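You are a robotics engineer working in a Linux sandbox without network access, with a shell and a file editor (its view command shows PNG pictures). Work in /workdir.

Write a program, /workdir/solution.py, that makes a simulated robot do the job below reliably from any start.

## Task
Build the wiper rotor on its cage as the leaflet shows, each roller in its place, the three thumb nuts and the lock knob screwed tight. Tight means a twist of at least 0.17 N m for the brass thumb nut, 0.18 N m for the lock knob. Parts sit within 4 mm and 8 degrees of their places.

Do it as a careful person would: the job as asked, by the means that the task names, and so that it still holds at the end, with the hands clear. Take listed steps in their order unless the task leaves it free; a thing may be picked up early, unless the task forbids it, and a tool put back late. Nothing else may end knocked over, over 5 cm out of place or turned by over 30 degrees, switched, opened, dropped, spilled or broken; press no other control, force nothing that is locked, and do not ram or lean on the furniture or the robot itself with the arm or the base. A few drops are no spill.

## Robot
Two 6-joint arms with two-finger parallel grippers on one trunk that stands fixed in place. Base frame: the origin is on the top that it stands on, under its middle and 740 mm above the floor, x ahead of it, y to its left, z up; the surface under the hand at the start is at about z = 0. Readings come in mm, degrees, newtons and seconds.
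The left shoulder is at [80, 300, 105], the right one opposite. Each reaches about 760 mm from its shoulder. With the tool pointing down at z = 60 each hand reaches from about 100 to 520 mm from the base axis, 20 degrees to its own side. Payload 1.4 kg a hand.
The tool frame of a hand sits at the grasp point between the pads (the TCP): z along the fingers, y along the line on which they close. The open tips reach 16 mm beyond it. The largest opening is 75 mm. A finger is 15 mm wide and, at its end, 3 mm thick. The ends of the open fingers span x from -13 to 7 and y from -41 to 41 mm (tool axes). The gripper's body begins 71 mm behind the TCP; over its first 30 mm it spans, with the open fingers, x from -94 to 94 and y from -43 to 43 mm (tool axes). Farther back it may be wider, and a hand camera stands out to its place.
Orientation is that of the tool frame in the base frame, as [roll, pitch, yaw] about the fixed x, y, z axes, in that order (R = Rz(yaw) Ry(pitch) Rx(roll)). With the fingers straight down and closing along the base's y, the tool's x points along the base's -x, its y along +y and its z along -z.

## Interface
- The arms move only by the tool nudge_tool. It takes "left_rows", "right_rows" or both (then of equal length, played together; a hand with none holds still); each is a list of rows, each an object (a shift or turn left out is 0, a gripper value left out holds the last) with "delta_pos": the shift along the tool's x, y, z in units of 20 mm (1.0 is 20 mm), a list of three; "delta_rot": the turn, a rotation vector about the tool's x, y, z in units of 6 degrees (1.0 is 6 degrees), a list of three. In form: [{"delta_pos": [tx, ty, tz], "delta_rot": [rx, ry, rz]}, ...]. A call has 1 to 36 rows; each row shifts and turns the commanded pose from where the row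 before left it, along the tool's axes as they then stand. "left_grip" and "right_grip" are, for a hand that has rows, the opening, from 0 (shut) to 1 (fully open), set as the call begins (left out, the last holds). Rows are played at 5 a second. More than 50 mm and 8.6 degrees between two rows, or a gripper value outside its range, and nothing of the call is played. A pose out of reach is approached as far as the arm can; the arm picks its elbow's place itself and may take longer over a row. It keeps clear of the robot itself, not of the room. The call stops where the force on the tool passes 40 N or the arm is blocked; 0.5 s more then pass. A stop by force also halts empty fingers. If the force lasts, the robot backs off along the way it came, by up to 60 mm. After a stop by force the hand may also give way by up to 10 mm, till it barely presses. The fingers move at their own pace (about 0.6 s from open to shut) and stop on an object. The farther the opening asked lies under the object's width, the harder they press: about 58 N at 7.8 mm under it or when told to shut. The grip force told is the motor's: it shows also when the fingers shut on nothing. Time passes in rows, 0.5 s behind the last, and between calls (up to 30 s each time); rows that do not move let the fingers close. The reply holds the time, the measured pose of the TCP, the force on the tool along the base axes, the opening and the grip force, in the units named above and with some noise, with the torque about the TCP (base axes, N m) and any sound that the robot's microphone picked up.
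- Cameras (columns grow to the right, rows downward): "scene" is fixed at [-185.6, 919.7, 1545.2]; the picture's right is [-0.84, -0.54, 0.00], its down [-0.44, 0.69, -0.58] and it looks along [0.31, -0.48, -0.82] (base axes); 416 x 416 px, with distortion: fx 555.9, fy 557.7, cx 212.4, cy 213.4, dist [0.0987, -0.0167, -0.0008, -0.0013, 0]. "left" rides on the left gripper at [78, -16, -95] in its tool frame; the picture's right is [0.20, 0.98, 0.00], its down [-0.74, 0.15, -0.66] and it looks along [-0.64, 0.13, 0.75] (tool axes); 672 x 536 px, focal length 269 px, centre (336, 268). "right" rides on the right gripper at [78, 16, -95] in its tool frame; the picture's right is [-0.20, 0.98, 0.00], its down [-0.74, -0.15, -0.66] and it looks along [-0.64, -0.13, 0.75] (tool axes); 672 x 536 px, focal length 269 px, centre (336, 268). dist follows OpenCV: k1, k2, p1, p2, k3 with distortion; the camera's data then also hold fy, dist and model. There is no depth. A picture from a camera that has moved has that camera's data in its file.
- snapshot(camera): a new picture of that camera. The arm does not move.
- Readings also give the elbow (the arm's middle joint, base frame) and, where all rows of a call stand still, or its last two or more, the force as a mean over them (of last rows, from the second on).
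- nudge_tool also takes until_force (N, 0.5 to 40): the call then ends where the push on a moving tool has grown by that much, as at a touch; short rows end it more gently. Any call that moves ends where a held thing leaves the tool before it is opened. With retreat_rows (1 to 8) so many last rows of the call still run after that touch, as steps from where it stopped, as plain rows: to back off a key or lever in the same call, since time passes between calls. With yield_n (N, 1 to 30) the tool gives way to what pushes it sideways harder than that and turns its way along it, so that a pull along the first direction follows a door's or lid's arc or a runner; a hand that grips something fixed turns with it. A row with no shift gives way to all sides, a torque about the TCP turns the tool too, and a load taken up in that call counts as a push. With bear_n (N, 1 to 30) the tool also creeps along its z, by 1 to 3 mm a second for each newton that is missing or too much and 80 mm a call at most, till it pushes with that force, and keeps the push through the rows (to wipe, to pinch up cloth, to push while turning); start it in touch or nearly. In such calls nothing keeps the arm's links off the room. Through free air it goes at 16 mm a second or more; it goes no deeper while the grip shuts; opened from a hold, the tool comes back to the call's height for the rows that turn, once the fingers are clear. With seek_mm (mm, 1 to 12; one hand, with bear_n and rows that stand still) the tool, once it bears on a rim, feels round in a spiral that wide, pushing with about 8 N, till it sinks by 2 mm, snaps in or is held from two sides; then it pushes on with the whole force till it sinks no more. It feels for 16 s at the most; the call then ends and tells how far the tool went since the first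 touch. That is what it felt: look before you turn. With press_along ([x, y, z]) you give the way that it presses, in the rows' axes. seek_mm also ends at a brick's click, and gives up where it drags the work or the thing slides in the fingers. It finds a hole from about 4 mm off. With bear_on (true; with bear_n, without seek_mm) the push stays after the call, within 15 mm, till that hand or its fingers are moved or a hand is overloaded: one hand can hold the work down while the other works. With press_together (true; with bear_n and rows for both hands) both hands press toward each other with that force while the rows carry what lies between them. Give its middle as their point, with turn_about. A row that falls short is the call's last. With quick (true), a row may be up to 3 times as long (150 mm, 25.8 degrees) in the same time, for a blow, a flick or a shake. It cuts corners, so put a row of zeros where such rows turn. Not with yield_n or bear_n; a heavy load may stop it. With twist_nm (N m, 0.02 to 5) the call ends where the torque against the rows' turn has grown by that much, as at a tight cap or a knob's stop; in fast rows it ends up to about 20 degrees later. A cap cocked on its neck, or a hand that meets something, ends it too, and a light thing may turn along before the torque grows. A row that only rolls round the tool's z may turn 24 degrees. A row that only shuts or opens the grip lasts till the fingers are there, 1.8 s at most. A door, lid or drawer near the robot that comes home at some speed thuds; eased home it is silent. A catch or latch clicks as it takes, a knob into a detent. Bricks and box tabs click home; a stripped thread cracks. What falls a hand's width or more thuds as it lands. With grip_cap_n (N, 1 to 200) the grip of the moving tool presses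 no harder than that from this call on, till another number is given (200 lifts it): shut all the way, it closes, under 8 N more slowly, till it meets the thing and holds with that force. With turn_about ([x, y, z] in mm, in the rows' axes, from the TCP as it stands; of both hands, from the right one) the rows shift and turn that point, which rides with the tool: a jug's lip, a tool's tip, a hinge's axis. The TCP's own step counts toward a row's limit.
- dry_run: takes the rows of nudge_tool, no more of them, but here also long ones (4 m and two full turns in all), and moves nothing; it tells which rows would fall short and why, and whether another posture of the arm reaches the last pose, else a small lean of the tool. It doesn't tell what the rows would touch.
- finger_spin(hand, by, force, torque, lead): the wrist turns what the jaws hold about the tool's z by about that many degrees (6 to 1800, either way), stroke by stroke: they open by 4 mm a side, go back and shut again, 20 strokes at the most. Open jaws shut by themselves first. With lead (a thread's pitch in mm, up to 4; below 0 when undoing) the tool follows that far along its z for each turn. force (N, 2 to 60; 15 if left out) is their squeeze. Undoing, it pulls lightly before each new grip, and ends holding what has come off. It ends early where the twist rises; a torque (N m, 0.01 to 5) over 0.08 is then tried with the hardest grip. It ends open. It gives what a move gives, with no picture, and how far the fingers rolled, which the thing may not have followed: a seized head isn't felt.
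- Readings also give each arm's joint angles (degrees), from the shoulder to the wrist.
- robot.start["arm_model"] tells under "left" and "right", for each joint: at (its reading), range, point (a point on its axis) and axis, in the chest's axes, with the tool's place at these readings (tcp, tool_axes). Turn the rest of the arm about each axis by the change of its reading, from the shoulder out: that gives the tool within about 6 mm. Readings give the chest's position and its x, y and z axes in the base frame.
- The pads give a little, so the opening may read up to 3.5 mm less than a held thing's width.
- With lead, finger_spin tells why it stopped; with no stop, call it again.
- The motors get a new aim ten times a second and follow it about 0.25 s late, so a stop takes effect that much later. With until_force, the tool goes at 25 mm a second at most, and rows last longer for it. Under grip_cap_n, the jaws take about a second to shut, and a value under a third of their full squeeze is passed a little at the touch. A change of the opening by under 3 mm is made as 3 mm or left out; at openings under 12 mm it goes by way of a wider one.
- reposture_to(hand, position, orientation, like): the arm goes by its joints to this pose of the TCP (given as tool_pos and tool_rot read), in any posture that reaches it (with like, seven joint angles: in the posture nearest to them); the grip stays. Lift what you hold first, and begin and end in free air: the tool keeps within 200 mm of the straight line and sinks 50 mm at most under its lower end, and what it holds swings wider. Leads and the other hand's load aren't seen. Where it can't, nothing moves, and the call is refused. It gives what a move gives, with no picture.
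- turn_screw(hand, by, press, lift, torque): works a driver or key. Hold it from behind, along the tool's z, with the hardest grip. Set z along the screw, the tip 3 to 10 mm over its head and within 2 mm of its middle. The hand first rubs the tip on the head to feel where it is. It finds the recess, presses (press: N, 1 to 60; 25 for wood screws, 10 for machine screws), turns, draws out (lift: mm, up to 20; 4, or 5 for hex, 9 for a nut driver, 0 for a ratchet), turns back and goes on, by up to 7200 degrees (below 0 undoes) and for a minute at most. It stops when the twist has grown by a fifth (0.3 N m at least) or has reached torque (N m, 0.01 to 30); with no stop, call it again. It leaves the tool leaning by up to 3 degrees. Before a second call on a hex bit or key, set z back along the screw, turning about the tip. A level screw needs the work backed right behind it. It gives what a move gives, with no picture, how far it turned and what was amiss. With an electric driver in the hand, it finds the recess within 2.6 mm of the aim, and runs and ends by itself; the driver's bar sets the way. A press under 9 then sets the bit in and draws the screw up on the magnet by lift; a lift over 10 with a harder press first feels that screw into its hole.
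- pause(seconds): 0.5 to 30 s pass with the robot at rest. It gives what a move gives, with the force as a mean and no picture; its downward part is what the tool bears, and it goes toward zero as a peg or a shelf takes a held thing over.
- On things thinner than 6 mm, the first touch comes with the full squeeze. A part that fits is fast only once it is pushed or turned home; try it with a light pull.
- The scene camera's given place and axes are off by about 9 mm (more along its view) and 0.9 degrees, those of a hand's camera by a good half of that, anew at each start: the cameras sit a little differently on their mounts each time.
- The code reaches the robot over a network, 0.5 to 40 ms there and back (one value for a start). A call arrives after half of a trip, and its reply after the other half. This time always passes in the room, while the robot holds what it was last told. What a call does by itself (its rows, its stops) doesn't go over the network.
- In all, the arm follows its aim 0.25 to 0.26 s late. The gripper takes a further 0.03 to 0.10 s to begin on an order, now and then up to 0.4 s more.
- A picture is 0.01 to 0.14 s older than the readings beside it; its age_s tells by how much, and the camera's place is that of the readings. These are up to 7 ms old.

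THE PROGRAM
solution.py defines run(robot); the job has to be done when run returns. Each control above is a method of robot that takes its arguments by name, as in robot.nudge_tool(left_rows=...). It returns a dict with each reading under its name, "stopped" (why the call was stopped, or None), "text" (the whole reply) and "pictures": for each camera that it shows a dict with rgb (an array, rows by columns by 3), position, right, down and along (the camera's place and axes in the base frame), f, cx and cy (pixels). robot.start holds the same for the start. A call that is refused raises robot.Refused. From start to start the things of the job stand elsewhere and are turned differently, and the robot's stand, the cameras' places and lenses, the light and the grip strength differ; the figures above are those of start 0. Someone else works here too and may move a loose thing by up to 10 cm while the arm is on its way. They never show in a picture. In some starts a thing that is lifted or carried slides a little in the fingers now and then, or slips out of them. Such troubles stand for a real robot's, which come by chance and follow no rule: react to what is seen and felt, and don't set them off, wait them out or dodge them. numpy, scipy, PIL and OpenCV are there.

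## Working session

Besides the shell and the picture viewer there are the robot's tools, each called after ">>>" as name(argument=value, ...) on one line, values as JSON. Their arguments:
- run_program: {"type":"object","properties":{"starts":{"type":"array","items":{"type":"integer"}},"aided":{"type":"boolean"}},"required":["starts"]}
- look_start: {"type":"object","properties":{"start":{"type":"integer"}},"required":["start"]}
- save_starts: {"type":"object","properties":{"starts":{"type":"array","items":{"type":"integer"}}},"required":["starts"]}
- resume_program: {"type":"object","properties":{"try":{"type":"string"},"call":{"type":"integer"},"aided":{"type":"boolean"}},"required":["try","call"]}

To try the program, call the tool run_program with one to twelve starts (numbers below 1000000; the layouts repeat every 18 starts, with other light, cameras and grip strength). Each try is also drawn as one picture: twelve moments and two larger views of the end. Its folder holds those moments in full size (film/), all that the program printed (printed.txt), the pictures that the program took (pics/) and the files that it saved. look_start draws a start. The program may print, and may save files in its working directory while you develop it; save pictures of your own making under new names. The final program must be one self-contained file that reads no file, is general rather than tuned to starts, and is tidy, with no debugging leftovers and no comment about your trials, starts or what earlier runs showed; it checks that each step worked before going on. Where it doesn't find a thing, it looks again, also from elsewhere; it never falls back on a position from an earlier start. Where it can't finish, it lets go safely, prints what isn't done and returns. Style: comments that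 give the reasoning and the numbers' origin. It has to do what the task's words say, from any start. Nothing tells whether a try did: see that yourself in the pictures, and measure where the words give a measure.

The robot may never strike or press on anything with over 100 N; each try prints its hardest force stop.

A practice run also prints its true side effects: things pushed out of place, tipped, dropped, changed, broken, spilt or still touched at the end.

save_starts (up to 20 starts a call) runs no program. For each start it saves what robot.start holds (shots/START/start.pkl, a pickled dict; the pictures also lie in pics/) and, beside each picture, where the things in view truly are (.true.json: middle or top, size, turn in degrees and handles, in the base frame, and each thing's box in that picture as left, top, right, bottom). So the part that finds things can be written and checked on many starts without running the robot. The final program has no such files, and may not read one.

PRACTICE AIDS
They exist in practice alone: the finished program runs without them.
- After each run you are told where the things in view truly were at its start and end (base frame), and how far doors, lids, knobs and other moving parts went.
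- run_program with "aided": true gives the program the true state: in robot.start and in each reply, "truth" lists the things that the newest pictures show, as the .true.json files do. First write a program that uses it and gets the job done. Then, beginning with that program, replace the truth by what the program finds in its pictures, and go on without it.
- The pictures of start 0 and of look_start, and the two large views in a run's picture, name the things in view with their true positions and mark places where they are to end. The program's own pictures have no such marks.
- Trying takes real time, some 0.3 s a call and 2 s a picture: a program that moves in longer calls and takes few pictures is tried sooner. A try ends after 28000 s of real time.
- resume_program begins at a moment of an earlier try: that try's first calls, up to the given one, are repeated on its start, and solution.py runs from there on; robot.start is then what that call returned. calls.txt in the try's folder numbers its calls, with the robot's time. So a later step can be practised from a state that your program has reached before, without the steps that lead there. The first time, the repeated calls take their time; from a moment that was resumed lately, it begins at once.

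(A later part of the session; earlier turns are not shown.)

```bash
cd /workdir && cat src/e_move.py
```

```text
# ---------------------------------------------------------------- keeping clear of things


def surface(thing, spacing=5.0):
    """Points all over a thing, in the world."""
    rings = []
    for x, y, radius, bottom, top, bore in thing.shape.solids:
        levels = np.linspace(bottom, top, int((top - bottom) / spacing) + 2)
        lids = [(r, z) for r in np.arange(bore, radius - 2, spacing) for z in (bottom, top)]
        for r, z in [(radius, z) for z in levels] + lids:
            rings.append(circle(r, z, (x, y), max(6, int(2 * np.pi * r / spacing)))[:, :3])
    return apply(thing.T, np.vstack(rings))


def limb_balls(arm, q):
    """The arm behind the gripper as a row of balls: their middles in the world and their radii."""
    places, axes, T = arm.chain(arm.true_joints(q))
    limbs = [(places[0] - Z * 90, places[0], 50), (places[1], places[2], 45), (places[2], places[3], 45),
             (places[3], places[4], 42), (places[4], places[4] + 55 * arm.side * axes[4], 35),
             (places[4], apply(T, [-44, 0, -110]), 34),
             (apply(T, [-15, 0, -125]), apply(T @ arm.told_mount, [0, 0, -25]), 12)]
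    middles = [np.linspace(a, b, int(np.linalg.norm(b - a) / (0.6 * r)) + 2) for a, b, r in limbs]
    return apply(arm.foot(), np.vstack(middles)), np.repeat([r for _, _, r in limbs], [len(m) for m in middles])


CAMERA_BOX = box((-16, 16), (-16, 16), (2, -36))  # in the camera's frame
TIP_FACES, ROOT_FACES, CARRIAGE_FACES, CAMERA_FACES = map(faces, (FINGER_TIP, FINGER_ROOT, CARRIAGE, CAMERA_BOX))


def outside(planes, points):
    """How far the nearest point is from a convex body, at the least."""
    return (points @ planes[:, :3].T + planes[:, 3]).max(axis=1).min(initial=99.0)


def balls(*rods):
    """Rows of balls (x, y, z, radius) along rods, each given by its two ends and its radius."""
    return np.vstack([np.c_[np.linspace(a, b, count), np.full(count, radius)] for a, b, radius in rods
                      for count in [int(math.dist(a, b) / max(0.6 * radius, 9)) + 2]])


# The robot keeps its hands out of some room round its own body.  These sizes, and those in from_robot, are fitted
# to where dry_run draws the line; they give it to about 8 mm.  They are for the right hand, in its tool frame.
FINGER_BALLS = balls(((8, 5, 17), (9, 25, -41), 0), ((-7, 5, 17), (-60, 25, -41), 0), ((2, 19, -65), (-90, 19, -65), 11))
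HAND_BALLS = balls(*[((-8, y, -80), (-85, y, -80), 16) for y in (31, -31)], ((-44, 0, -110), (-44, 0, -166), 34),
                   ((85, 25, -112), (90, 16, -116), 14), ((0, 5, -111), (76, 10, -105), 11))
TRUNK_LEAN = np.array([-0.28, 0, 1])


def from_robot(arm, q, gap):
    """How far the hand stays outside the room that the robot keeps free round itself.  The other arm counts as parked."""
    places, axes, T = arm.chain(q)
    finger, above = FINGER_BALLS + [0, gap / 2, 0, 0], 60 * arm.side * axes[4]
    hand = np.vstack([finger, finger * [1, -1, 1, 1], HAND_BALLS * [1, -arm.side, 1, 1]])
    wrist = balls((places[3], places[4], 32), (places[3] + above, places[4] + above, 38))
    points, radii = np.vstack([apply(T, hand[:, :3]), wrist[:, :3]]), np.r_[hand[:, 3], wrist[:, 3]]
    # How far each point is beyond the sides and the top of an arm's foot (a box) and of the trunk's (a drum).
    x, y, z = points.T
    feet = [abs(x - 60) - 34, abs(abs(y) - 300) - 104, z - 57], [np.hypot(x, y) - 49, z - 48]
    away = [np.linalg.norm(np.maximum(beyond, 0), axis=0) + np.minimum(np.max(beyond, axis=0), 0) for beyond in feet]
    away.append(from_line(points, np.array([21, 0, 50]), np.array([-243, 0, 700])) - 18)
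    for shoulder, pivot, elbow in (places[:3], arm.parked[:3] * [1, -1, 1]):
        away += [from_line(points, 2 * shoulder - pivot, pivot) - 44, from_line(points, pivot, elbow) - 42]
    return (np.array(away) - radii).min()


class Obstacles:
    """Points on everything that a hand has to keep clear of."""

    def __init__(self, points):
        self.points = np.vstack(points)
        self.nudge = 0.0  # by how much the fingertips may push things aside
        self.tree = cKDTree(self.points)

    def from_gripper(self, arm, T, gap):
        """The least distance of gripper and camera from things; for all but the fingertips also from the table."""
        near = self.points[self.tree.query_ball_point(apply(T, [0, 0, -60]), 170)]
        local = apply(inv(T), near)
        folded = np.c_[local[:, 0], abs(local[:, 1]) - gap / 2, local[:, 2]]
        camera = T @ arm.told_mount
        return min(outside(TIP_FACES, folded) + self.nudge, outside(ROOT_FACES, folded), outside(CARRIAGE_FACES, local),
                   outside(CAMERA_FACES, apply(inv(camera), near)),
                   apply(camera, CAMERA_BOX)[:, 2].min(), apply(T, np.vstack(gripper_outline(gap)[2:]))[:, 2].min())

    def from_limbs(self, arm, q):
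        middles, radii = limb_balls(arm, q)
        moving = slice(8, None)  # the first balls are the arm's foot and shoulder
        return min((self.tree.query(middles[moving], distance_upper_bound=150)[0] - radii[moving]).min(),
                   (middles[moving, 2] - radii[moving]).min())

    def from_arm(self, arm, q, gap):
        return min(self.from_gripper(arm, arm.tool(q), gap), self.from_limbs(arm, q), from_robot(arm, q, gap) + 7)

    def clearance(self, arm, q, gap, load=None):
        """The least distance of the arm, and of a load given by points in the tool frame, from things and table."""
        T = arm.tool(q)
        least = min(self.from_arm(arm, q, gap), apply(T, [0, 0, 16])[2])
        if load is not None:
            load = apply(T, load)
            least = min(least, self.tree.query(load, distance_upper_bound=60)[0].min(), load[:, 2].min())
        return least


# ---------------------------------------------------------------- moving a hand

# Shoulder, elbow and wrist angles that carry the hand about 250 and 370 mm above the table.
HIGH_POSTURES = np.array([[-5.0, 80, 85], [-20, 80, 70]])
# A joint's turn by one degree moves the hand by about so many mm.
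LEVER = np.array([7.0, 7, 6, 4.5, 3.5, 2.5])


def span(q0, q1):
    return float(np.linalg.norm((q1 - q0) * LEVER))


def eased(count):
    """Shares of a way that begin and end slowly, so that the trailing arm neither cuts corners nor swings."""
    rows = np.arange(count)
    pace = np.minimum(np.minimum(rows, rows[::-1]) * 0.4 + 0.25, 1)
    return np.cumsum(pace) / pace.sum()


class Hand:
    def __init__(self, robot, name):
        self.robot, self.name = robot, name
        start = robot.start
        picture = start["pictures"][name]
        camera = pose(picture["position"], np.array([picture["right"], picture["down"], picture["along"]]).T)
        self.arm = Arm(1 if name == "left" else -1, inv(self.told_pose(start)) @ camera)
        self.note(start)
        # Rows go on from the last commanded pose, which no reading gives; "aim" keeps track of it.
        self.aim = self.q.copy()
        self.lag = np.zeros(6)  # by how much the aim has to lead the readings
        self.opening = self.gap
        self.held = None  # a Thing whose pose is in the tool frame
        self.refused = []  # postures that have not worked out in the present step

    def told_pose(self, reply):
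        roll, pitch, yaw = reply[self.name + "_tool_rot"]
        return pose(reply[self.name + "_tool_pos"], rmat(Z * yaw) @ rmat(Y * pitch) @ rmat(X * roll))

    def note(self, reply):
        self.reply = reply
        # The tool's pose is read to 0.1 mm, which is finer than the joints' own readings of 0.1 degrees.
        self.q = self.arm.read_joints(self.told_pose(reply))
        if self.q is None:
            self.q = np.delete(np.array(reply[self.name + "_joint angles"], float), 2)
        self.gap = reply[self.name + "_finger_gap"]
        self.force = np.array(reply.get(self.name + "_mean force", reply[self.name + "_contact_force"]), float)
        self.torque = np.array(reply[self.name + "_ft_torque"], float)

    @property
    def tool(self):
        return self.arm.tool(self.q)

    @property
    def goal(self):
        """The world pose that the tool was last sent to."""
        return self.arm.tool(self.aim - self.lag)

    def holds(self):
        """Whether shut fingers have a part between them: all parts read 17 mm or more, the rods 8."""
        return self.gap > 12

    def look(self):
        picture = self.robot.snapshot(camera=self.name)["pictures"][self.name]
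        return View(self.arm, self.q, self.gap, picture)

    def rows(self, goals):
        poses = [self.arm.read_pose(q) for q in [self.aim] + [q + self.lag for q in goals]]
        steps = [inv(a) @ b for a, b in zip(poses, poses[1:])]
        return {self.name + "_rows": [{"delta_pos": (s[:3, 3] / 20).tolist(), "delta_rot": (rvec(s) / 6).tolist()} for s in steps]}

    def play(self, goals, opening=None, **options):
        """Sends the hand through joint readings, one a row.  Returns why it ended early, or None."""
        if opening is not None:
            self.opening = opening
            options[self.name + "_grip"] = float(np.clip(opening / 75, 0, 1))
        for first in range(0, len(goals), 36):
            some = goals[first:first + 36]
            aims = [self.aim] + [q + self.lag for q in some]
            try:
                self.note(self.robot.nudge_tool(**self.rows(some), **options))
            except self.robot.Refused as refusal:
                return str(refusal)
            self.aim = aims[-1]
            short = re.search(r".*(out of reach|short by).*", self.reply["text"])
            why = self.reply["stopped"] or (short and short.group(0))
            if short:
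                self.refused.append(goals[-1])
            if why:
                # The command is left about where the tool got to on its way.
                way = np.vstack([np.linspace(a, b, 20) for a, b in zip(aims, aims[1:])])
                self.aim = self.q if "the measured one" in why else min(way, key=lambda q: span(q, self.q))
                return why
        return None

    def allowed(self, goals):
        """Whether the robot will go through these readings.  Where they come near its body, it is asked."""
        if min(from_robot(self.arm, q, self.opening) for q in goals) > 25:
            return True
        some = [goals[i] for i in np.unique(np.linspace(0, len(goals) - 1, 36).round().astype(int))]
        return "short" not in self.robot.dry_run(**self.rows(some))["text"]

    def still(self, rows):
        return [self.aim - self.lag] * rows

    def move(self, goals, opening=None):
        why = self.play(goals, opening)
        if why:
            raise Failed(f"the {self.name} arm was stopped: {why}")

    def grip(self, opening):
        self.move(self.still(4), opening)

    def joint_rows(self, q0, q1):
        # A row may have 50 mm and 8.6 degrees.  A part is carried at half that pace, so as not to fling it.
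        longest = 48 if self.held is None else 24
        for count in range(int(span(q0, q1) / 80) + 2, 400):
            goals = [q0 + share * (q1 - q0) for share in eased(count)]
            poses = [self.arm.read_pose(q) for q in [q0] + goals]
            steps = np.array([between(a, b) for a, b in zip(poses, poses[1:])])
            if np.linalg.norm(steps[:, :3], axis=1).max() < longest and np.linalg.norm(steps[:, 3:], axis=1).max() < 8.4:
                return goals

    def line_rows(self, T, step):
        """Readings along the straight line to the world pose T; None if the arm cannot follow it."""
        start = self.goal
        twist = between(start, T)
        count = int(max(np.linalg.norm(twist[:3]) / step, np.linalg.norm(twist[3:]) / 4)) + 1
        goals = [self.arm.solve(twisted(start, twist * (i + 1) / count), 0.3) for i in range(count)]
        return None if any(q is None for q in goals) else goals

    def line(self, T, step=12.0):
        goals = self.line_rows(T, step)
        if goals is None:
            raise Failed(f"the {self.name} arm cannot follow a straight line from here")
        self.move(goals)

    def posture(self, T):
        q = self.arm.solve(T, 0.3)
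        if q is None:
            raise Failed(f"the {self.name} arm cannot reach far enough")
        return q

    def route(self, target, obstacles, gap, margin=25.0):
        """The corners of a short way in joint space that keeps the margin, save near its two ends."""
        start = self.aim - self.lag
        load = None if self.held is None else surface(self.held, 8)
        ends = [(q, obstacles.clearance(self.arm, q, gap, load)) for q in (start, target)]
        known = {}

        def free(a, b):
            def allowed(q):
                needed = min([margin] + [clear - 1.5 + margin / 200 * span(q, end) for end, clear in ends])
                return obstacles.clearance(self.arm, q, gap, load) >= needed
            key = a.tobytes() + b.tobytes()
            if key not in known:
                way = np.linspace(a, b, int(span(a, b) / 20) + 2)[1:]
                known[key] = all(map(allowed, way[2::5])) and all(map(allowed, way))
            return known[key]

        def raised(share, height, posture):
            q = start + share * (target - start)
            q[1:4] += height * (posture - q[1:4])
            return q

        lifts = [(0.2, HIGH_POSTURES[0])] + [(height, posture) for posture in HIGH_POSTURES for height in (0.4, 0.7, 1)]
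        ways = [[]] + [[raised(share, *lift)] for share in np.linspace(0, 1, 5) for lift in lifts]
        ways += [[raised(a, *first), raised(1 - b, *second)] for a in (0, 0.2) for b in (0, 0.2)
                 for first in lifts for second in lifts]
        # In a tight corner the hand first has to back out, straight up or along its fingers; likewise at the other end.
        exits = [[out for T in [self.arm.tool(q)] for by in (Z, -T[:3, 2], Z - T[:3, 2]) for length in (45, 90)
                  for out in [self.arm.solve(shifted(T, unit(by) * length))] if out is not None and free(q, out)]
                 for q in (start, target)]
        ways.sort(key=lambda way: sum(map(span, [start] + way, way + [target])))
        # Where none of these will do, ways by chance may.
        chance = np.random.default_rng(0)

        def detour():
            middle = [raised(share, *lifts[chance.integers(7)]) + chance.normal(0, chance.choice([1, 100]) / LEVER)
                      for share in np.sort(chance.random(chance.integers(1, 3)))]
            first, last = ([out[chance.integers(len(out))]] if out else [] for out in exits)
            return first + middle + last

        for way in ways + [detour() for _ in range(400)]:
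            if all(room(q) > 1 and q[2] > 32 for q in way) and all(map(free, [start] + way, way + [target])):
                return way + [target]
        return None

    def travel(self, target, obstacles, opening=None, then=()):
        """Goes to a posture by a free way, provided that the robot will also go on to the postures in "then"."""
        gap = max(self.gap, self.opening, opening or 0)
        corners = self.route(target, obstacles, gap) or self.route(target, obstacles, gap, 12)
        if corners is None:
            self.refused.append(target)
            raise Blocked(f"there is no free way for the {self.name} arm")
        starts = [self.aim - self.lag] + corners
        rows = [q for a, b in zip(starts, corners) for q in self.joint_rows(a, b)]
        if then and opening is not None and from_robot(self.arm, then[-1], opening) < 25 and opening != self.opening:
            self.grip(opening)
        if not self.allowed(rows + list(then)):
            self.refused.append(([target] + list(then))[-1])
            raise Blocked(f"the {self.name} arm would come too near the robot's body")
        self.settle(target, rows, opening)

    def approach_rows(self, q):
        """A last small swing into q that is the same each time, so that friction and play always lie alike.

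        Shoulder, elbow and wrist pitch turn as they do when the hand goes down, which is what comes next.
        """
        lower = self.arm.solve(shifted(self.arm.tool(q), -Z * 3), -5)
        sense = np.ones(6) if lower is None else np.where(lower < q, -1.0, 1.0)
        sense[[0, 4, 5]] = 1
        back = q - sense * np.minimum([0.9, 0.7, 0.9, 0.9, 1.0, 1.0], np.maximum(np.where(sense > 0, q - LOW, HIGH - q) - 0.5, 0))
        return sense, [back, back] + [back + share * (q - back) for share in (0.4, 0.7, 0.9, 1, 1)]

    def settle(self, q, rows=(), opening=None):
        """Plays the rows, then swings into q.  Returns the twist by which the tool missed it."""
        sense, swing = self.approach_rows(q)
        # Coming in like that, each joint stays about a third of a degree short of its command.
        self.lag = 0.33 * sense
        self.move(list(rows) + swing, opening)
        # What is left over is mostly a drift of the command; booking it so takes it out of the next move.
        self.aim = self.q + self.lag
        return between(self.tool, self.arm.tool(q))
```

```bash
cd /workdir && cat src/h_find.py src/i_plan.py
```

```text
# ---------------------------------------------------------------- finding things on the table


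class Patch:
    """A grid of cells over a piece of the table."""

    CELL = 3.0

    def __init__(self, low, high):
        self.x, self.y = np.mgrid[low[0]:high[0]:self.CELL, low[1]:high[1]:self.CELL]
        self.free = np.ones(self.x.shape, bool)  # where parts can be

    def from_above(self, view, image, z):
        """What an image of the view holds where each cell shows at the height z; 0 outside it."""
        lens = np.array([[view.f, 0, view.centre[0]], [0, view.f, view.centre[1]], [0, 0, 1]])
        back = inv(view.T)
        H = lens @ np.c_[back[:3, 1] * self.CELL, back[:3, 0] * self.CELL, apply(back, [self.x[0, 0], self.y[0, 0], z])]
        depth = H[2, 0] * np.arange(self.x.shape[1]) + H[2, 1] * np.arange(self.x.shape[0])[:, None] + H[2, 2]
        return cv2.warpPerspective(image, H, self.x.shape[::-1], flags=cv2.INTER_NEAREST | cv2.WARP_INVERSE_MAP) * (depth > 30)

    def count(self, views, colour, z):
        """For each cell, how many views see it at the height z, and how many of them see the colour there."""
        marks = np.array([self.from_above(view, view.open * (1 + view.coloured(colour)), z) for view in views])
        return (marks > 0).sum(axis=0), (marks == 2).sum(axis=0)

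    def near(self, at, radius):
        return np.hypot(self.x - at[0], self.y - at[1]) < radius

    def seen_from(self, T):
        """The cells' x and y in the frame T."""
        return np.moveaxis(apply(inv(T), np.dstack([self.x, self.y, 0 * self.x])), -1, 0)[:2]

    def within(self, T, across, along):
        """The cells in a rectangle of the frame T."""
        x, y = self.seen_from(T)
        return (x > across[0]) & (x < across[1]) & (y > along[0]) & (y < along[1])

    def relief(self, views):
        """How high things may stand on each cell: wherever a picture shows the mat, its line of sight is empty."""
        levels = np.array([4, 11, 18, 27, 37, 50, 65, 85, 110, 140, 175, 210, 250, 290])
        seen, empty = np.swapaxes([self.count(views, "mat", z) for z in levels], 0, 1)
        # Shiny parts mirror the mat now and then, so of many pictures a few may disagree.
        return np.r_[0, levels[1:], 330][np.cumprod(empty <= seen // 8, axis=0).sum(axis=0)]

    def points(self, height):
        """Points on the tops and the walls of a map of heights."""
        height = ndimage.maximum_filter(height, 2)[::2, ::2]
        x, y, lowest = self.x[::2, ::2], self.y[::2, ::2], ndimage.minimum_filter(height, 3)
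        points = [np.c_[x[height > 0], y[height > 0], height[height > 0]]]
        for z in range(3, 330, 7):
            wall = (lowest < z) & (z < height)
            points.append(np.c_[x[wall], y[wall], np.full(wall.sum(), z)])
        return np.vstack(points)

    def spots(self, votes, patterns, count):
        """The best places for any of the patterns (parts at the origin): votes on its face, and none just round it."""
        size = int((patterns[0].kind.size + 8) / self.CELL)
        cells = np.mgrid[-size:size + 1, -size:size + 1].reshape(2, -1).T * self.CELL
        scores = []
        for pattern in patterns:
            face = on_face(pattern, cells).reshape(2 * size + 1, -1)
            away = ndimage.distance_transform_edt(~ndimage.binary_fill_holes(face), self.CELL)
            halo = (away > 3.5) & (away < 9.5)
            scores.append(cv2.filter2D(votes, -1, face / face.sum() - 0.7 * halo / halo.sum()))
        score, which = np.max(scores, axis=0), np.argmax(scores, axis=0)
        peaks = np.argwhere((score == ndimage.maximum_filter(score, 7)) & (score > 0.2))
        best = sorted(map(tuple, peaks), key=lambda cell: -score[cell])[:count]
        return [shifted(patterns[which[cell]].T, [self.x[cell], self.y[cell], 0]) for cell in best]


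def face_level(part):
    """The height at which a part's colour shows best: flanks mirror the mat, faces that look up do not."""
    if part.upright:
        return part.middle[2] + part.kind.face - part.kind.waist
    low, high = part.heights()
    return low + min(0.75 * (high - low), 25)


def on_face(part, places):
    """Which of the places the part covers, as seen from straight above."""
    return part.hides(np.c_[places, np.full(len(places), -20.0)], part.middle + Z * 1e5)


def colour_share(part, views):
    """How much of a part has its colour in the views: of its face or, as that may glare, of its whole skin."""
    places = part.middle[:2] + grid(part.kind.size, 2)
    places = places[on_face(part, places)]
    regions = np.c_[places, np.full(len(places), face_level(part))], surface(part, 4)
    shares = [max(view.coloured(part.kind.colour)[pixel][clear].mean() for pixel, clear in spots)
              for view in views for spots in [[view.locate(points) for points in regions]] if all(clear.any() for _, clear in spots)]
    return float(np.median(shares)) if shares else 0.0


def likeness(share, part, views):
    """How like the part the pictures look, from 0 to 1: by the share of its edges that show, and by its colour."""
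    return share * (0.4 + 0.6 * colour_share(part, views))


def behind_arm(view, arm, point):
    """Whether an arm hides a point: the camera's own up to the elbow, or the other one, which is parked."""
    own = arm is view.arm
    middles, radii = limb_balls(arm, view.q if own else PARKED)
    return (from_line(middles, view.eye, point) < radii - 8)[:16 if own else None].any()


def good_views(thing, views, count=5):
    """The views that show most of a thing, from near by."""
    points, arms = surface(thing, 9), {view.arm for view in views}
    shares = [view.locate(points)[1].mean() * (not any(behind_arm(view, arm, thing.at) for arm in arms)) for view in views]
    ranked = sorted(zip(shares, views), key=lambda pair: np.linalg.norm(pair[1].eye - thing.at) / (pair[0] + 0.01) ** 3)
    return [view for share, view in ranked if share > 0.6][:count]


ON_TABLE = np.array([8, 8, 0.5, 0.01, 0.01, 20])  # how far off a first guess of a part on the table may be
ANYHOW = np.array([8, 8, 8, 10, 10, 20])


def on_plate(at):
    return -80 < at[0] < 75 and abs(at[1]) < 85


def examine(part, views, others):
    """Fits a part, from a rough pose, to the views.  Returns its likeness and the part as fitted."""
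    kind, views = part.kind, good_views(part, views)
    # One picture may take a part that lies for one that stands, or the other way round.
    if len(views) < (1 if part.upright else 2):
        return 0.0, part
    # The ring often leans on its stand, and what has fallen onto the jig may lean on the cage.
    leaning = kind is RING or on_plate(part.middle)
    spread = ANYHOW if leaning else ON_TABLE
    share, part = fit(part, around(part.T, 6, 3), views, spread, others, reaches=(10, 8, 6, 5, 4, 3, 2) if kind is RING else (4, 3, 2, 2))
    if kind in (RING, COUPLING):
        share, part = fit(part, [part.T @ pose(turn=rmat(Z * by)) for by in range(0, kind.period, 5)], views, spread, others)
    return likeness(share, part, views) * (1 if len(views) > 1 else 0.85), part


def candidates(kind, tilt, views, patch, others):
    """Parts of a kind that may rest on the patch with this tilt, each with its likeness."""
    whole_turn = 180 if kind.either_way else 360
    turns = range(0, whole_turn, 15) if tilt % 180 else range(0, 120, 10) if kind is SPIDER else [0]
    patterns = [kind.resting(Z * 7 * (kind is RING), rmat(Z * turn) @ rmat(-Y * tilt)) for turn in turns]
    level = face_level(patterns[0])
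    plate = patch.within(np.eye(4), (-80, 75), (-85, 85))
    seen, hits = np.where(plate, patch.count(views, kind.colour, level + 10), patch.count(views, kind.colour, level))
    votes = patch.free * hits / np.maximum(seen, min(2, len(views)))
    parts = [kind.at(T) for T in patch.spots(votes, patterns, kind.count + 4)]
    return [examine(kind.at(shifted(part.T, Z * 10 * on_plate(part.middle))), views, others) for part in parts]


def overlap(a, b):
    return np.linalg.norm((a.middle - b.middle)[:2]) < 0.6 * (min(a.kind.radius, 28) + min(b.kind.radius, 28))


def find_parts(wanted, views, patch, known, fallen=False):
    """Finds as many as it can of the wanted parts (a list of kinds); the best fit wins where two lie at one place."""
    scored = [pair for kind in KINDS if kind in wanted for tilt in (kind.tilts if fallen else [0])
              for pair in candidates(kind, tilt, views, patch, [JIG] + known)]
    found = []
    for score, part in sorted(scored, key=lambda pair: -pair[0]):
        missing = wanted.count(part.kind) > sum(other.kind is part.kind for other in found)
        if score > 0.55 and missing and not any(overlap(part, other) for other in found + known):
            part.score = score
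            found.append(part)
    return found


def base_frame(hands):
    """Where the robot's base truly lies in the world, by the two shoulders."""
    left, right = (apply(hand.arm.foot(), hand.arm.shoulder) for hand in hands)
    turn = rmat(Z * (heading(left - right) - 90))
    return pose((left + right) / 2 * [1, 1, 0] - turn @ [60, 0, 0], turn)


def fixed_points(views, patch, base, parts):
    """Points on everything that stays where it is: the robot, the jig, the ring's stand, the leaflet and the like."""
    height = patch.relief(views)
    # The jig and the robot have models of their own.  Beside its feet the robot hides the mat, and behind them the table ends.
    known = patch.within(np.eye(4), (-92, 86), (-97, 97)) | patch.within(base, (-900, 125), (-900, 900))
    for part in parts:
        known |= patch.near(part.at, part.kind.radius + 10)
    height[~ndimage.binary_opening((height > 0) & ~known, np.ones((3, 3)))] = 0
    # Where no mat shows behind a thing, the relief is as high as can be.  But only the leaflet, at the far side, is
    # tall, and it leans back from its foot by 30 degrees (taken as 27).
    seen, hits = patch.count(views, "white", 8)
    ahead, aside = patch.seen_from(base)
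    tall, strip = (height > 60) & (ahead > 450), ((aside - aside.min()) // 25).astype(int)
    foot = ndimage.minimum_filter1d(ndimage.minimum(np.where(tall, ahead, 999), strip, range(strip.max() + 1)), 3)
    height = np.minimum(height, np.where(tall, 6 + 2 * (ahead - foot[strip]), 60 * (seen > 0)))
    # The ring's stand is a white rectangle with rails 12 mm high; the ring hides some of it.
    white = ndimage.binary_opening((hits > 0.6 * seen) & ~patch.within(np.eye(4), (-85, 80), (-90, 90)), np.ones((2, 2)))
    for part in parts:
        if part.kind is not RING:
            white &= ~patch.near(part.at, part.kind.radius + 5)
    labels, _ = ndimage.label(ndimage.binary_dilation(white | (patch.count(views, "tan", 15)[1] > 0.5 * seen), iterations=2))
    for number, cells in enumerate(ndimage.find_objects(labels), 1):
        own = white & (labels == number)
        if own.sum() > 30 and 70 < max(labels[cells].shape) * patch.CELL < 220:
            height[ndimage.binary_dilation(labels == number, iterations=3)] = 0
            height[ndimage.find_objects(own.astype(int))[0]] = 12
    plate = np.mgrid[-80:76:5, -85:86:5, 3:11:7].reshape(3, -1).T
    return [patch.points(height), plate, surface(JIG, 4), apply(base, np.vstack([trunk_points(), FOOT_PLATE, FOOT_PLATE * [1, -1, 1]]))]


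# ---------------------------------------------------------------- the steps, and the ways to do them


class Step:
    """A part's place ("seat"), and the heights of the tip and of the ledges on which it may catch on its way there."""

    def __init__(self, kind, where, seat, ledges):
        self.kind, self.seat, self.entry = kind, seat, ledges[0]
        self.name = f"the {kind.name} {where}"
        self.bottom = seat[2, 3]
        self.ledges = [z for z in ledges if z > self.bottom + 3]
        # A nut or knob drops over the plain lead-in of its stud and then rests on the thread.
        self.threaded = kind in (NUT, KNOB)
        self.rest = self.entry - LEAD_IN if self.threaded else self.bottom
        self.begun = False  # whether a hand has set out for the place with a part

    def at_height(self, z, turn=0.0):
        return shifted(self.seat, Z * (z - self.bottom)) @ pose(turn=rmat(Z * turn))


LEAD_IN = 5.5
SHAFT_TOP = SPIDER_SEAT + SPIDER.height
# The leaflet's pictures 2, 3, 5 and 6: each rod's rollers from the bottom up.  The ring (picture 4) lies halfway.
ROLLERS = {"red": (LONG, SHORT, MEDIUM, MEDIUM), "green": (MEDIUM, MEDIUM, SHORT, LONG), "yellow": (SHORT, LONG, LONG, SHORT)}


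def leaflet_steps():
    """The leaflet's pictures 2 to 11."""
    steps, tops, rod = [], dict.fromkeys(RODS, CAGE_TOP), (ROD_TOP, ROD_SHOULDER)
    for layer in range(4):
        if layer == 2:
            steps.append(Step(RING, "on the rods", pose(Z * tops["red"]), rod))
            tops = {name: z + RING.height for name, z in tops.items()}
        for name, kinds in ROLLERS.items():
            steps.append(Step(kinds[layer], f"in layer {layer + 1} of the {name} rod", pose(RODS[name] + Z * tops[name]), rod))
            tops[name] += kinds[layer].height
    steps.append(Step(SPIDER, "on the rods", pose(Z * SPIDER_SEAT), (ROD_TOP,)))
    steps += [Step(NUT, f"on the {name} rod", pose(at + Z * (SPIDER_SEAT + 6)), (ROD_TOP,)) for name, at in RODS.items()]
    shaft = (SHAFT_TOP, SPIDER_SEAT + 60.5, SPIDER_SEAT + 41.6)
    return steps + [Step(kind, "on the shaft", pose(Z * (SPIDER_SEAT + z)), shaft) for kind, z in ((DISC, 28.2), (COUPLING, 41.6), (KNOB, 61.8))]


# The last 16 mm of a finger's pad, a wedge, in the tool frame.
PAD = np.array([[x, 0, z] for z in range(17) for x in range(-20, 8) if x >= -4 - 0.93 * (16 - z)], float)


def grip_at(at, turn):
    """The tool's pose in which the pads' lowest corner is as high as a point, and their lowest 9 mm centre on it."""
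    pad = PAD @ turn.T
    lowest = pad[:, 2].min()
    return pose(at - np.r_[pad[pad[:, 2] < lowest + 9, :2].mean(axis=0), lowest], turn)


def grips_on(part, pitch, cramped=False):
    """The poses of the tool, in a part's frame, in which it can take that part with the fingers leant by pitch.

    For a cramped place there are more of them: near the part's top and, if it lies, by its two ends.
    """
    kind = part.kind
    if part.upright:
        if kind is RING:
            # Across its wall, between two holes, so that the fingers go down between the rods.
            spots = [(polar(40, b + aside), b + aside + way) for b in (60, 180, 300) for aside in (0, -18, 18) for way in (90, -90)]
        else:
            # The coupling is drawn round but is 24 mm across one way and 28 the other, in step with its hexagon.
            spots = [(np.zeros(3), b) for b in range(0, 360, 6 if cramped else 60 if kind is COUPLING else 15)]
        heights = {kind.reach, kind.reach + kind.spare * cramped}
        return [grip_at(at + Z * height, tool_turn(bearing, pitch)) for at, bearing in spots for height in heights]
    # What has fallen over is taken across its axis, with the pads reaching 6 mm below it.
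    axis = heading(part.T[:3, 2])
    at = part.middle - Z * min(6, part.middle[2] - part.heights()[0] - 2.5)
    spots = [(at, bearing) for bearing in (range(0, 360, 15) if part.tilt > 160 else (axis, axis + 180))]
    if cramped and kind.either_way:
        spots += [(at - polar(before, axis + way), axis + way) for way in (90, -90) for before in (0, 4)]
    return [inv(part.T) @ grip_at(at, tool_turn(bearing, pitch)) for at, bearing in spots]


def by_its_ends(grip):
    return abs(grip[2, 1]) > 0.7


def from_above(kind, grip):
    """A grip on a part that may go on either way up, counted from the end that is to be its top."""
    return pose(Z * kind.height, rmat(X * 180)) @ grip if kind.either_way and grip[2, 2] > 0 else grip


def width_of(part, grip):
    """How wide a part is where the fingers take it."""
    kind = part.kind
    return kind.height if by_its_ends(grip) else kind.width if part.upright or kind is SPIDER else 2 * kind.radius


def opening_for(part, grip):
    return width_of(part, grip) + 13


def spare_of(part, grip):
    """How much higher than in this grip the pads could still take a part."""
    return max(part.kind.reach + part.kind.spare - apply(grip, PAD)[:, 2].min(), 0) * part.upright


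def release_for(kind):
    return kind.width + 7


def hung_up(part):
    """Whether a loose part is on a rod or the shaft; nothing else is higher than the cage."""
    return part.heights()[0] > CAGE_TOP + 3


def hover_for(part):
    """How far above its grip the hand waits and looks, and how far it lifts: clear of the part's top and of its rod."""
    low, high = part.heights()
    tip = SHAFT_TOP if part.kind in (DISC, COUPLING, KNOB) else ROD_TOP
    return max(35, high - low - part.kind.reach + 12, (tip + 12 - low) * hung_up(part))


def comfort(q):
    """Less near a joint's limit, with a straight elbow or with a wrist that is bent far aside."""
    return min(room(q), 10) / 2 - max(55 - q[2], 0) / 4 - abs(q[4] - 90) / 12


def rate_column(hand, T, heights, gap, obstacles, least=3.0):
    """How good it is to move the tool straight up and down through these heights above T; None if it can't be done."""
    postures = []
    for height in heights:
        postures.append(hand.arm.solve(shifted(T, Z * height)))
        if postures[-1] is None or any(span(postures[-1], q) < 50 for q in hand.refused):
            return None
    clear = 20.0
    for q in postures:
        clear = min(clear, obstacles.from_arm(hand.arm, q, gap))
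        if clear < least:
            return None
    return min(map(comfort, postures)) - 40 / clear


def rate_on_table(hand, part, grip, obstacles):
    """How good a grip is for taking a part from the table or setting it down there."""
    rise = hover_for(part)
    return rate_column(hand, part.T @ grip, (0, rise / 2, rise), opening_for(part, grip), obstacles)


def pick_options(hand, part, pitch, obstacles, cramped=False):
    """The grips with which a hand can take a part, each with its rating."""
    rated = [(rate_on_table(hand, part, grip, obstacles), grip) for grip in grips_on(part, pitch, cramped)]
    return [(rating, grip) for rating, grip in rated if rating is not None]


ABOVE = 20.0  # a part comes in so far above the tip that it has to go over


def lowest_height(hand, grip, step, turn, obstacles):
    """How far down its rod the hand can take a part before the gripper or the arm comes near anything."""
    lowest = step.entry
    for z in np.linspace(step.entry, step.rest, int((step.entry - step.rest) / 7) + 2):
        q = hand.arm.solve(step.at_height(z, turn) @ grip)
        if q is None or obstacles.from_arm(hand.arm, q, release_for(step.kind)) < 3:
            break
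        lowest = z
    return lowest


def place_option(hand, grip, step, obstacles):
    """The best turn of the part for this step, with its rating, or None.  The less it has to slide by itself the better."""
    heights, rated = (ABOVE, 0, max(step.rest, step.ledges[-1] - 10) - step.entry), []
    for turn in range(0, 360, step.kind.period or 15):
        T = step.at_height(step.entry, turn) @ grip
        rating = rate_column(hand, T, heights, release_for(step.kind), obstacles)
        if rating is not None:
            # The shaft hides some of a nut from the camera if the line of sight passes it within 16 mm.
            aside = from_line(np.zeros((1, 2)), (T @ hand.arm.told_mount)[:2, 3], step.seat[:2, 3])[0]
            rated.append((rating - 0.7 * max(16 - aside, 0) * (step.kind is NUT), turn))
    return max([(rating - (lowest_height(hand, grip, step, turn, obstacles) - step.rest) / 15, turn)
                for rating, turn in sorted(rated)[-7:]], default=None)


def looking_postures(arm, target):
    """Postures in which the camera looks down at a point from 20 or 30 cm, with the fingers out of the way."""
    for bearing in range(-180, 180, 15):
        for distance, elevation, pitch in ((190, 30, 38), (200, 45, 22), (260, 50, 20), (280, 35, 35), (330, 65, 5)):
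            eye = target - distance * polar(math.cos(math.radians(elevation)), bearing, -math.sin(math.radians(elevation)))
            turn = tool_turn(bearing, pitch)
            q = arm.solve(pose(eye - turn @ arm.told_mount[:3, 3], turn), 4)
            if q is not None:
                yield q
```

```bash
cd /workdir && cat src/j_bench.py src/l_run.py
```

```text
# ---------------------------------------------------------------- the bench: what lies where


class Bench:
    """The two hands and what is known of the things on the table."""

    def __init__(self, robot):
        self.hands = [Hand(robot, "left"), Hand(robot, "right")]
        self.active = self.hands[0]  # the hand that is at work; the other one is parked
        self.base, self.fixed, self.loose, self.mounted = None, [], [], []
        self.pending = None  # the part that was last let go over its place, till it is seen to be there
        self.doubted = []  # parts that were not there when a hand came for them
        self.views = []  # the pictures taken since a hand last came for a part
        self.chance = np.random.default_rng(0)

    def other(self, hand):
        return self.hands[hand is self.hands[0]]

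    def missing(self):
        """The kinds of the parts whose place is not known."""
        known = [part.kind for part in self.loose + self.mounted + [hand.held for hand in self.hands if hand.held]]
        return [kind for kind in KINDS for _ in range(kind.count - known.count(kind))]

    def obstacles(self, hand, without=None, planning=False):
        """All that the hand has to avoid, but for one part.  In planning, the other arm counts as parked."""
        other = self.other(hand)
        points = self.fixed + [surface(part, 3.5) for part in self.loose + self.mounted + [self.pending]
                               if part is not None and part is not without]
        return Obstacles(points + [arm_points(other.arm, PARKED if planning else other.q, other.gap)])

    def table(self):
        return Patch(apply(self.base, [-150, -780, 0]), apply(self.base, [780, 780, 0]))

    def survey(self):
        """Calibrates both arms and finds the parts."""
        for hand in self.hands:
            raise_hand(hand)
        for hand in self.hands:
            hand.travel(PARKED, first_obstacles(hand, self.other(hand)))
        views = [view for hand in self.hands for view in look_round(hand, self.other(hand))]
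        self.base = base_frame(self.hands)
        self.loose = find_parts(self.missing(), views, self.table(), [])
        if self.missing():
            for hand in self.hands:
                obstacles = first_obstacles(hand, self.other(hand))
                views += pictures_from(hand, sweep(SURVEY_SWINGS[:0:-1] - 14), obstacles, 0)
                hand.travel(PARKED, obstacles)
            self.loose += find_parts(self.missing(), views, self.table(), self.loose)
        self.fixed = fixed_points(views, self.table(), self.base, self.loose)

    def park(self, hand):
        if span(hand.q, PARKED) > 30:
            hand.travel(PARKED, self.obstacles(hand))

    def go(self, hand, q, opening=None, then=()):
        """Takes a hand to a posture, with the other one parked."""
        self.park(self.other(hand))
        self.active = hand
        hand.travel(q, self.obstacles(hand), opening, then)

    def views_from(self, hand, postures):
        """Pictures from those of the postures that the hand can get to."""
        for q in postures:
            try:
                self.go(hand, q)
            except Blocked:
                continue
            self.views.append(hand.look())
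            yield self.views[-1]

    def views_of(self, target):
        """Pictures of a point from up to three sides with the active hand, then with the other."""
        for hand in (self.active, self.other(self.active)):
            obstacles, chosen = self.obstacles(hand, planning=True), []
            for q in sorted(looking_postures(hand.arm, target), key=lambda q: span(q, hand.q)):
                sight = target - hand.arm.camera(q)[:3, 3]
                # The fingers stay 90 mm high, above any part whose place is not known.
                if (len(chosen) < 3 and all(angle(sight, old) > 30 for _, old in chosen)
                        and hand.arm.tool(q)[2, 3] > 90 and obstacles.clearance(hand.arm, q, hand.gap) > 22):
                    chosen.append((q, sight))
            yield from self.views_from(hand, [q for q, _ in chosen])

    def find_in(self, patch):
        """Notes the missing parts that show on the patch in the latest views.  Returns whether all are known now."""
        # The leaflet's drawings look like parts, so whatever stands up and is wider than a part is left out.
        relief = self.fixed[0]
        raised = cKDTree(relief[relief[:, 2] > 20, :2]).query(np.dstack([patch.x, patch.y]), distance_upper_bound=6)[0] < 5
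        patch.free = ~ndimage.binary_opening(raised, np.ones((19, 19)), border_value=1)
        # What a hand has come for twice in vain is likely something else.
        false = [part for part in self.doubted if sum(overlap(part, other) for other in self.doubted) > 1]
        for part in find_parts(self.missing(), self.views, patch, self.loose + self.mounted + false, fallen=True):
            self.loose.append(part)
            # A part that the survey overlooked has got into the relief.
            self.fixed[0] = self.fixed[0][np.linalg.norm((self.fixed[0] - part.at)[:, :2], axis=1) > (part.kind.radius + 12) * part.upright]
        return not self.missing()

    def search(self, near):
        """Looks for the missing parts: round a place, then all over the table."""
        for _ in self.views_of(near * [1, 1, 0]):
            if len(self.views) > 1 and self.find_in(Patch(near - 250, near + 250)):
                return
        for hand in (self.active, self.other(self.active)):
            if list(self.views_from(hand, sweep(SURVEY_SWINGS + self.chance.uniform(-14, 14)))) and self.find_in(self.table()):
                return
        self.doubted, self.views = [], []
        raise Lost("not to be found: " + ", ".join(kind.name for kind in self.missing()))

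    def anchor(self, view, hiders):
        """Finds a picture's slack by the edges of the jig and the spider, so that it shows the tips just where they are."""
        index = np.arange(6)
        for reach in (6, 4, 3, 2):
            equations = Equations(6)
            equations.expect(index, -view.slack, 2 * SLACK)
            for thing in [PLATE, ROD_TIPS] + [part for part in self.mounted if part.kind is SPIDER]:
                match = Match(view, thing, reach, [JIG] + self.mounted + hiders)
                equations.add_edges(index, -match.rows(view.eye), match)
            view.update(view.slack + equations.solve())


# How far a part may sit from where it was thought to be in the fingers (tool axes): they centre it between
# them, but it can slide along the pads and swivel about the line between them.
IN_HAND = np.array([1.5, 0.3, 1.5, 1, 2, 1])
SLID = np.array([6, 0.5, 6, 1.5, 15, 1.5])


def gauge(bench, hand):
    """Measures where the held part is relative to the jig.  Returns the twist by which it was not where it was thought.

    Its pose in the hand is then set so that the readings give that relation, which also takes up what the
    arm's calibration misses just here.
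    """
    if not hand.holds():
        raise Failed("it has slipped out of the fingers")
    view, kind = hand.look(), hand.held.kind
    bench.anchor(view, [kind.at(view.tool @ hand.held.T)])
    guess, axes = kind.at(view.tool @ hand.held.T), view.tool[:3, :3]
    hiders = [JIG, Gripper(view.tool, view.gap)] + bench.mounted

    def fitted(spread, slides, swivels):
        starts = [view.tool @ twisted(hand.held.T, np.array([x, 0, z, 0, swivel, 0]), Z * 8) for x, z in slides for swivel in swivels]
        return fit(guess, starts, [view], spread, hiders, axes, masked=False, reaches=(4, 3, 3, 2, 2))

    share, part = fitted(IN_HAND, grid(3, 1.5), [0])
    first = share
    if share < 0.65:
        wide = fitted(SLID, grid(12, 2), range(-24, 25, 6))
        if wide[0] > max(share + 0.2, 0.6):
            share, part = wide
    LOG_("gauge", first, share, between(guess.T, part.T), view.slack)
    if share < 0.3:
        raise Failed("it does not show between the fingers as it should")
    hand.held.T = inv(hand.tool) @ part.T
    return between(guess.T, part.T)


# The task allows 4 mm; the pictures give a part's height to about 1.5 mm.
SEATED = 3.0


def on_rod_in(bench, view, step):
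    """The step's part at the height where it best fits a picture, and its likeness there."""
    bench.anchor(view, [step.kind.at(step.at_height(step.rest))])
    scored = []
    for z in np.r_[step.rest, step.bottom:step.entry + 2:2.5]:
        T = step.at_height(z)
        share, part = fit(step.kind.at(T), [T], [view], [0.3, 0.3, 1.5, 1, 1, 1], [JIG] + bench.mounted, reaches=(3, 2, 2))
        # The spider's round steps look rather like a disc, so what is not expected has to show more plainly.
        expected = bench.pending is not None and part.at[2] < step.rest + SEATED
        scored.append((likeness(share, part, [view]) - 0.18 * (not expected), part))
        if scored[0][0] > 0.8:
            break
    return max(scored, key=lambda pair: pair[0])


def seen_on_rod(bench, step):
    """The step's part as it shows on its rod or shaft, at whatever height; None if it is not there."""
    scored = []
    for view in bench.views_of(step.at_height(step.rest + step.kind.height / 2)[:3, 3]):
        scored.append(on_rod_in(bench, view, step))
        LOG_("seen", scored[-1][0], scored[-1][1].at[2] - step.rest)
        if scored[-1][0] > 0.65 or len(scored) == 3:
            break
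    score, part = max(scored, key=lambda pair: pair[0], default=(0, None))
    return part if score > 0.5 else None


# ---------------------------------------------------------------- the job


def bring(bench, step):
    """Takes a part to its place, or one stage nearer to it."""
    parts = [part for part in bench.loose if part.kind is step.kind]
    parts = [part for part in parts if hung_up(part)] or parts
    if not parts:
        raise Failed("none is known to be on the table")
    way = direct_way(bench, step, parts) or relay_way(bench, step, parts)
    if way is None:
        # They may have been seen wrongly, so they are looked for anew, and every posture gets another chance.
        bench.loose = [part for part in bench.loose if part not in parts]
        bench.doubted += parts
        for hand in bench.hands:
            hand.refused = []
        raise Failed("no hand can get at it")
    LOG_("way", way.hand.name, way.rating, angle((way.part.T @ way.grip)[:3, 2], -Z), way.part.tilt, apply(inv(bench.base), way.part.at),
         way.landing and (apply(inv(bench.base), way.landing.at), way.landing.tilt))
    pick(bench, way)
    if way.landing is None:
        put_on(bench, way.hand, step)
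    else:
        set_down(bench, way.hand, way.landing)


def free_hand(bench):
    hand = bench.active
    if hand.held is not None and hand.holds():
        put_away(bench, hand)
    hand.held = None


def take_stock(bench, step):
    """Finds out where the part has got to.  Returns it if it rests in its place."""
    free_hand(bench)
    near = bench.active.tool[:3, 3]
    bench.loose = [part for part in bench.loose if not hung_up(part)]
    part = seen_on_rod(bench, step) if step.begun and step.kind in bench.missing() else None
    if part is not None and part.at[2] < step.rest + SEATED:
        return part
    bench.pending = None
    if part is not None:
        print(f"{step.name} has hung up {part.at[2] - step.rest:.0f} mm too high")
        bench.loose.append(part)
    elif bench.missing():
        bench.search(near)
    return None


def mount(bench, step):
    """Gets a part to rest in its place, whatever happens to it on the way."""
    patience = 16
    while patience > 0:
        for action, cost in ((bring, 1), (take_stock, 0)):
            try:
                part = None if action is bring and (bench.active.held or bench.pending) else action(bench, step)
            except Failed as trouble:
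                print(f"Trouble with {step.name}: {trouble}")
                part, cost = None, {Blocked: 0.25, Lost: 4}.get(type(trouble), 1)
            if part is not None:
                return part
            patience -= cost
    raise Failed(f"{step.name} could not be mounted")


def tighten(bench, step, part):
    """Screws a nut or knob home, and looks whether it has gone down all the way."""
    for _ in range(4):
        try:
            tight = screw(bench, step, part)
        except Failed as trouble:
            print(f"Trouble in screwing {step.name}: {trouble}")
            tight = None
        part = seen_on_rod(bench, step)
        if part is None:
            bench.pending, tight = None, None
            part = mount(bench, step)
        if tight is not None and part.at[2] < step.bottom + SEATED:
            if not tight:
                print(f"Not sure: the fingers slip on {step.name} before they feel it to be tight")
            return
    raise Failed(f"{step.name} could not be screwed home")


def run(robot):
    bench, steps = Bench(robot), leaflet_steps()
    try:
        bench.survey()
        while steps:
            step = steps[0]
            BEGIN_(bench, step)
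            for hand in bench.hands:
                hand.refused = []
            part = mount(bench, step)
            if step.threaded:
                tighten(bench, step, part)
            bench.mounted.append(step.kind.at(step.seat))
            bench.pending = None
            steps.pop(0)
    except Failed as trouble:
        print(f"Gave up: {trouble}.  Not done: " + "; ".join(step.name for step in steps))
    try:
        if bench.fixed:
            free_hand(bench)
            bench.park(bench.active)
    except Failed as trouble:
        print(f"The hands could not be cleared away: {trouble}")
```

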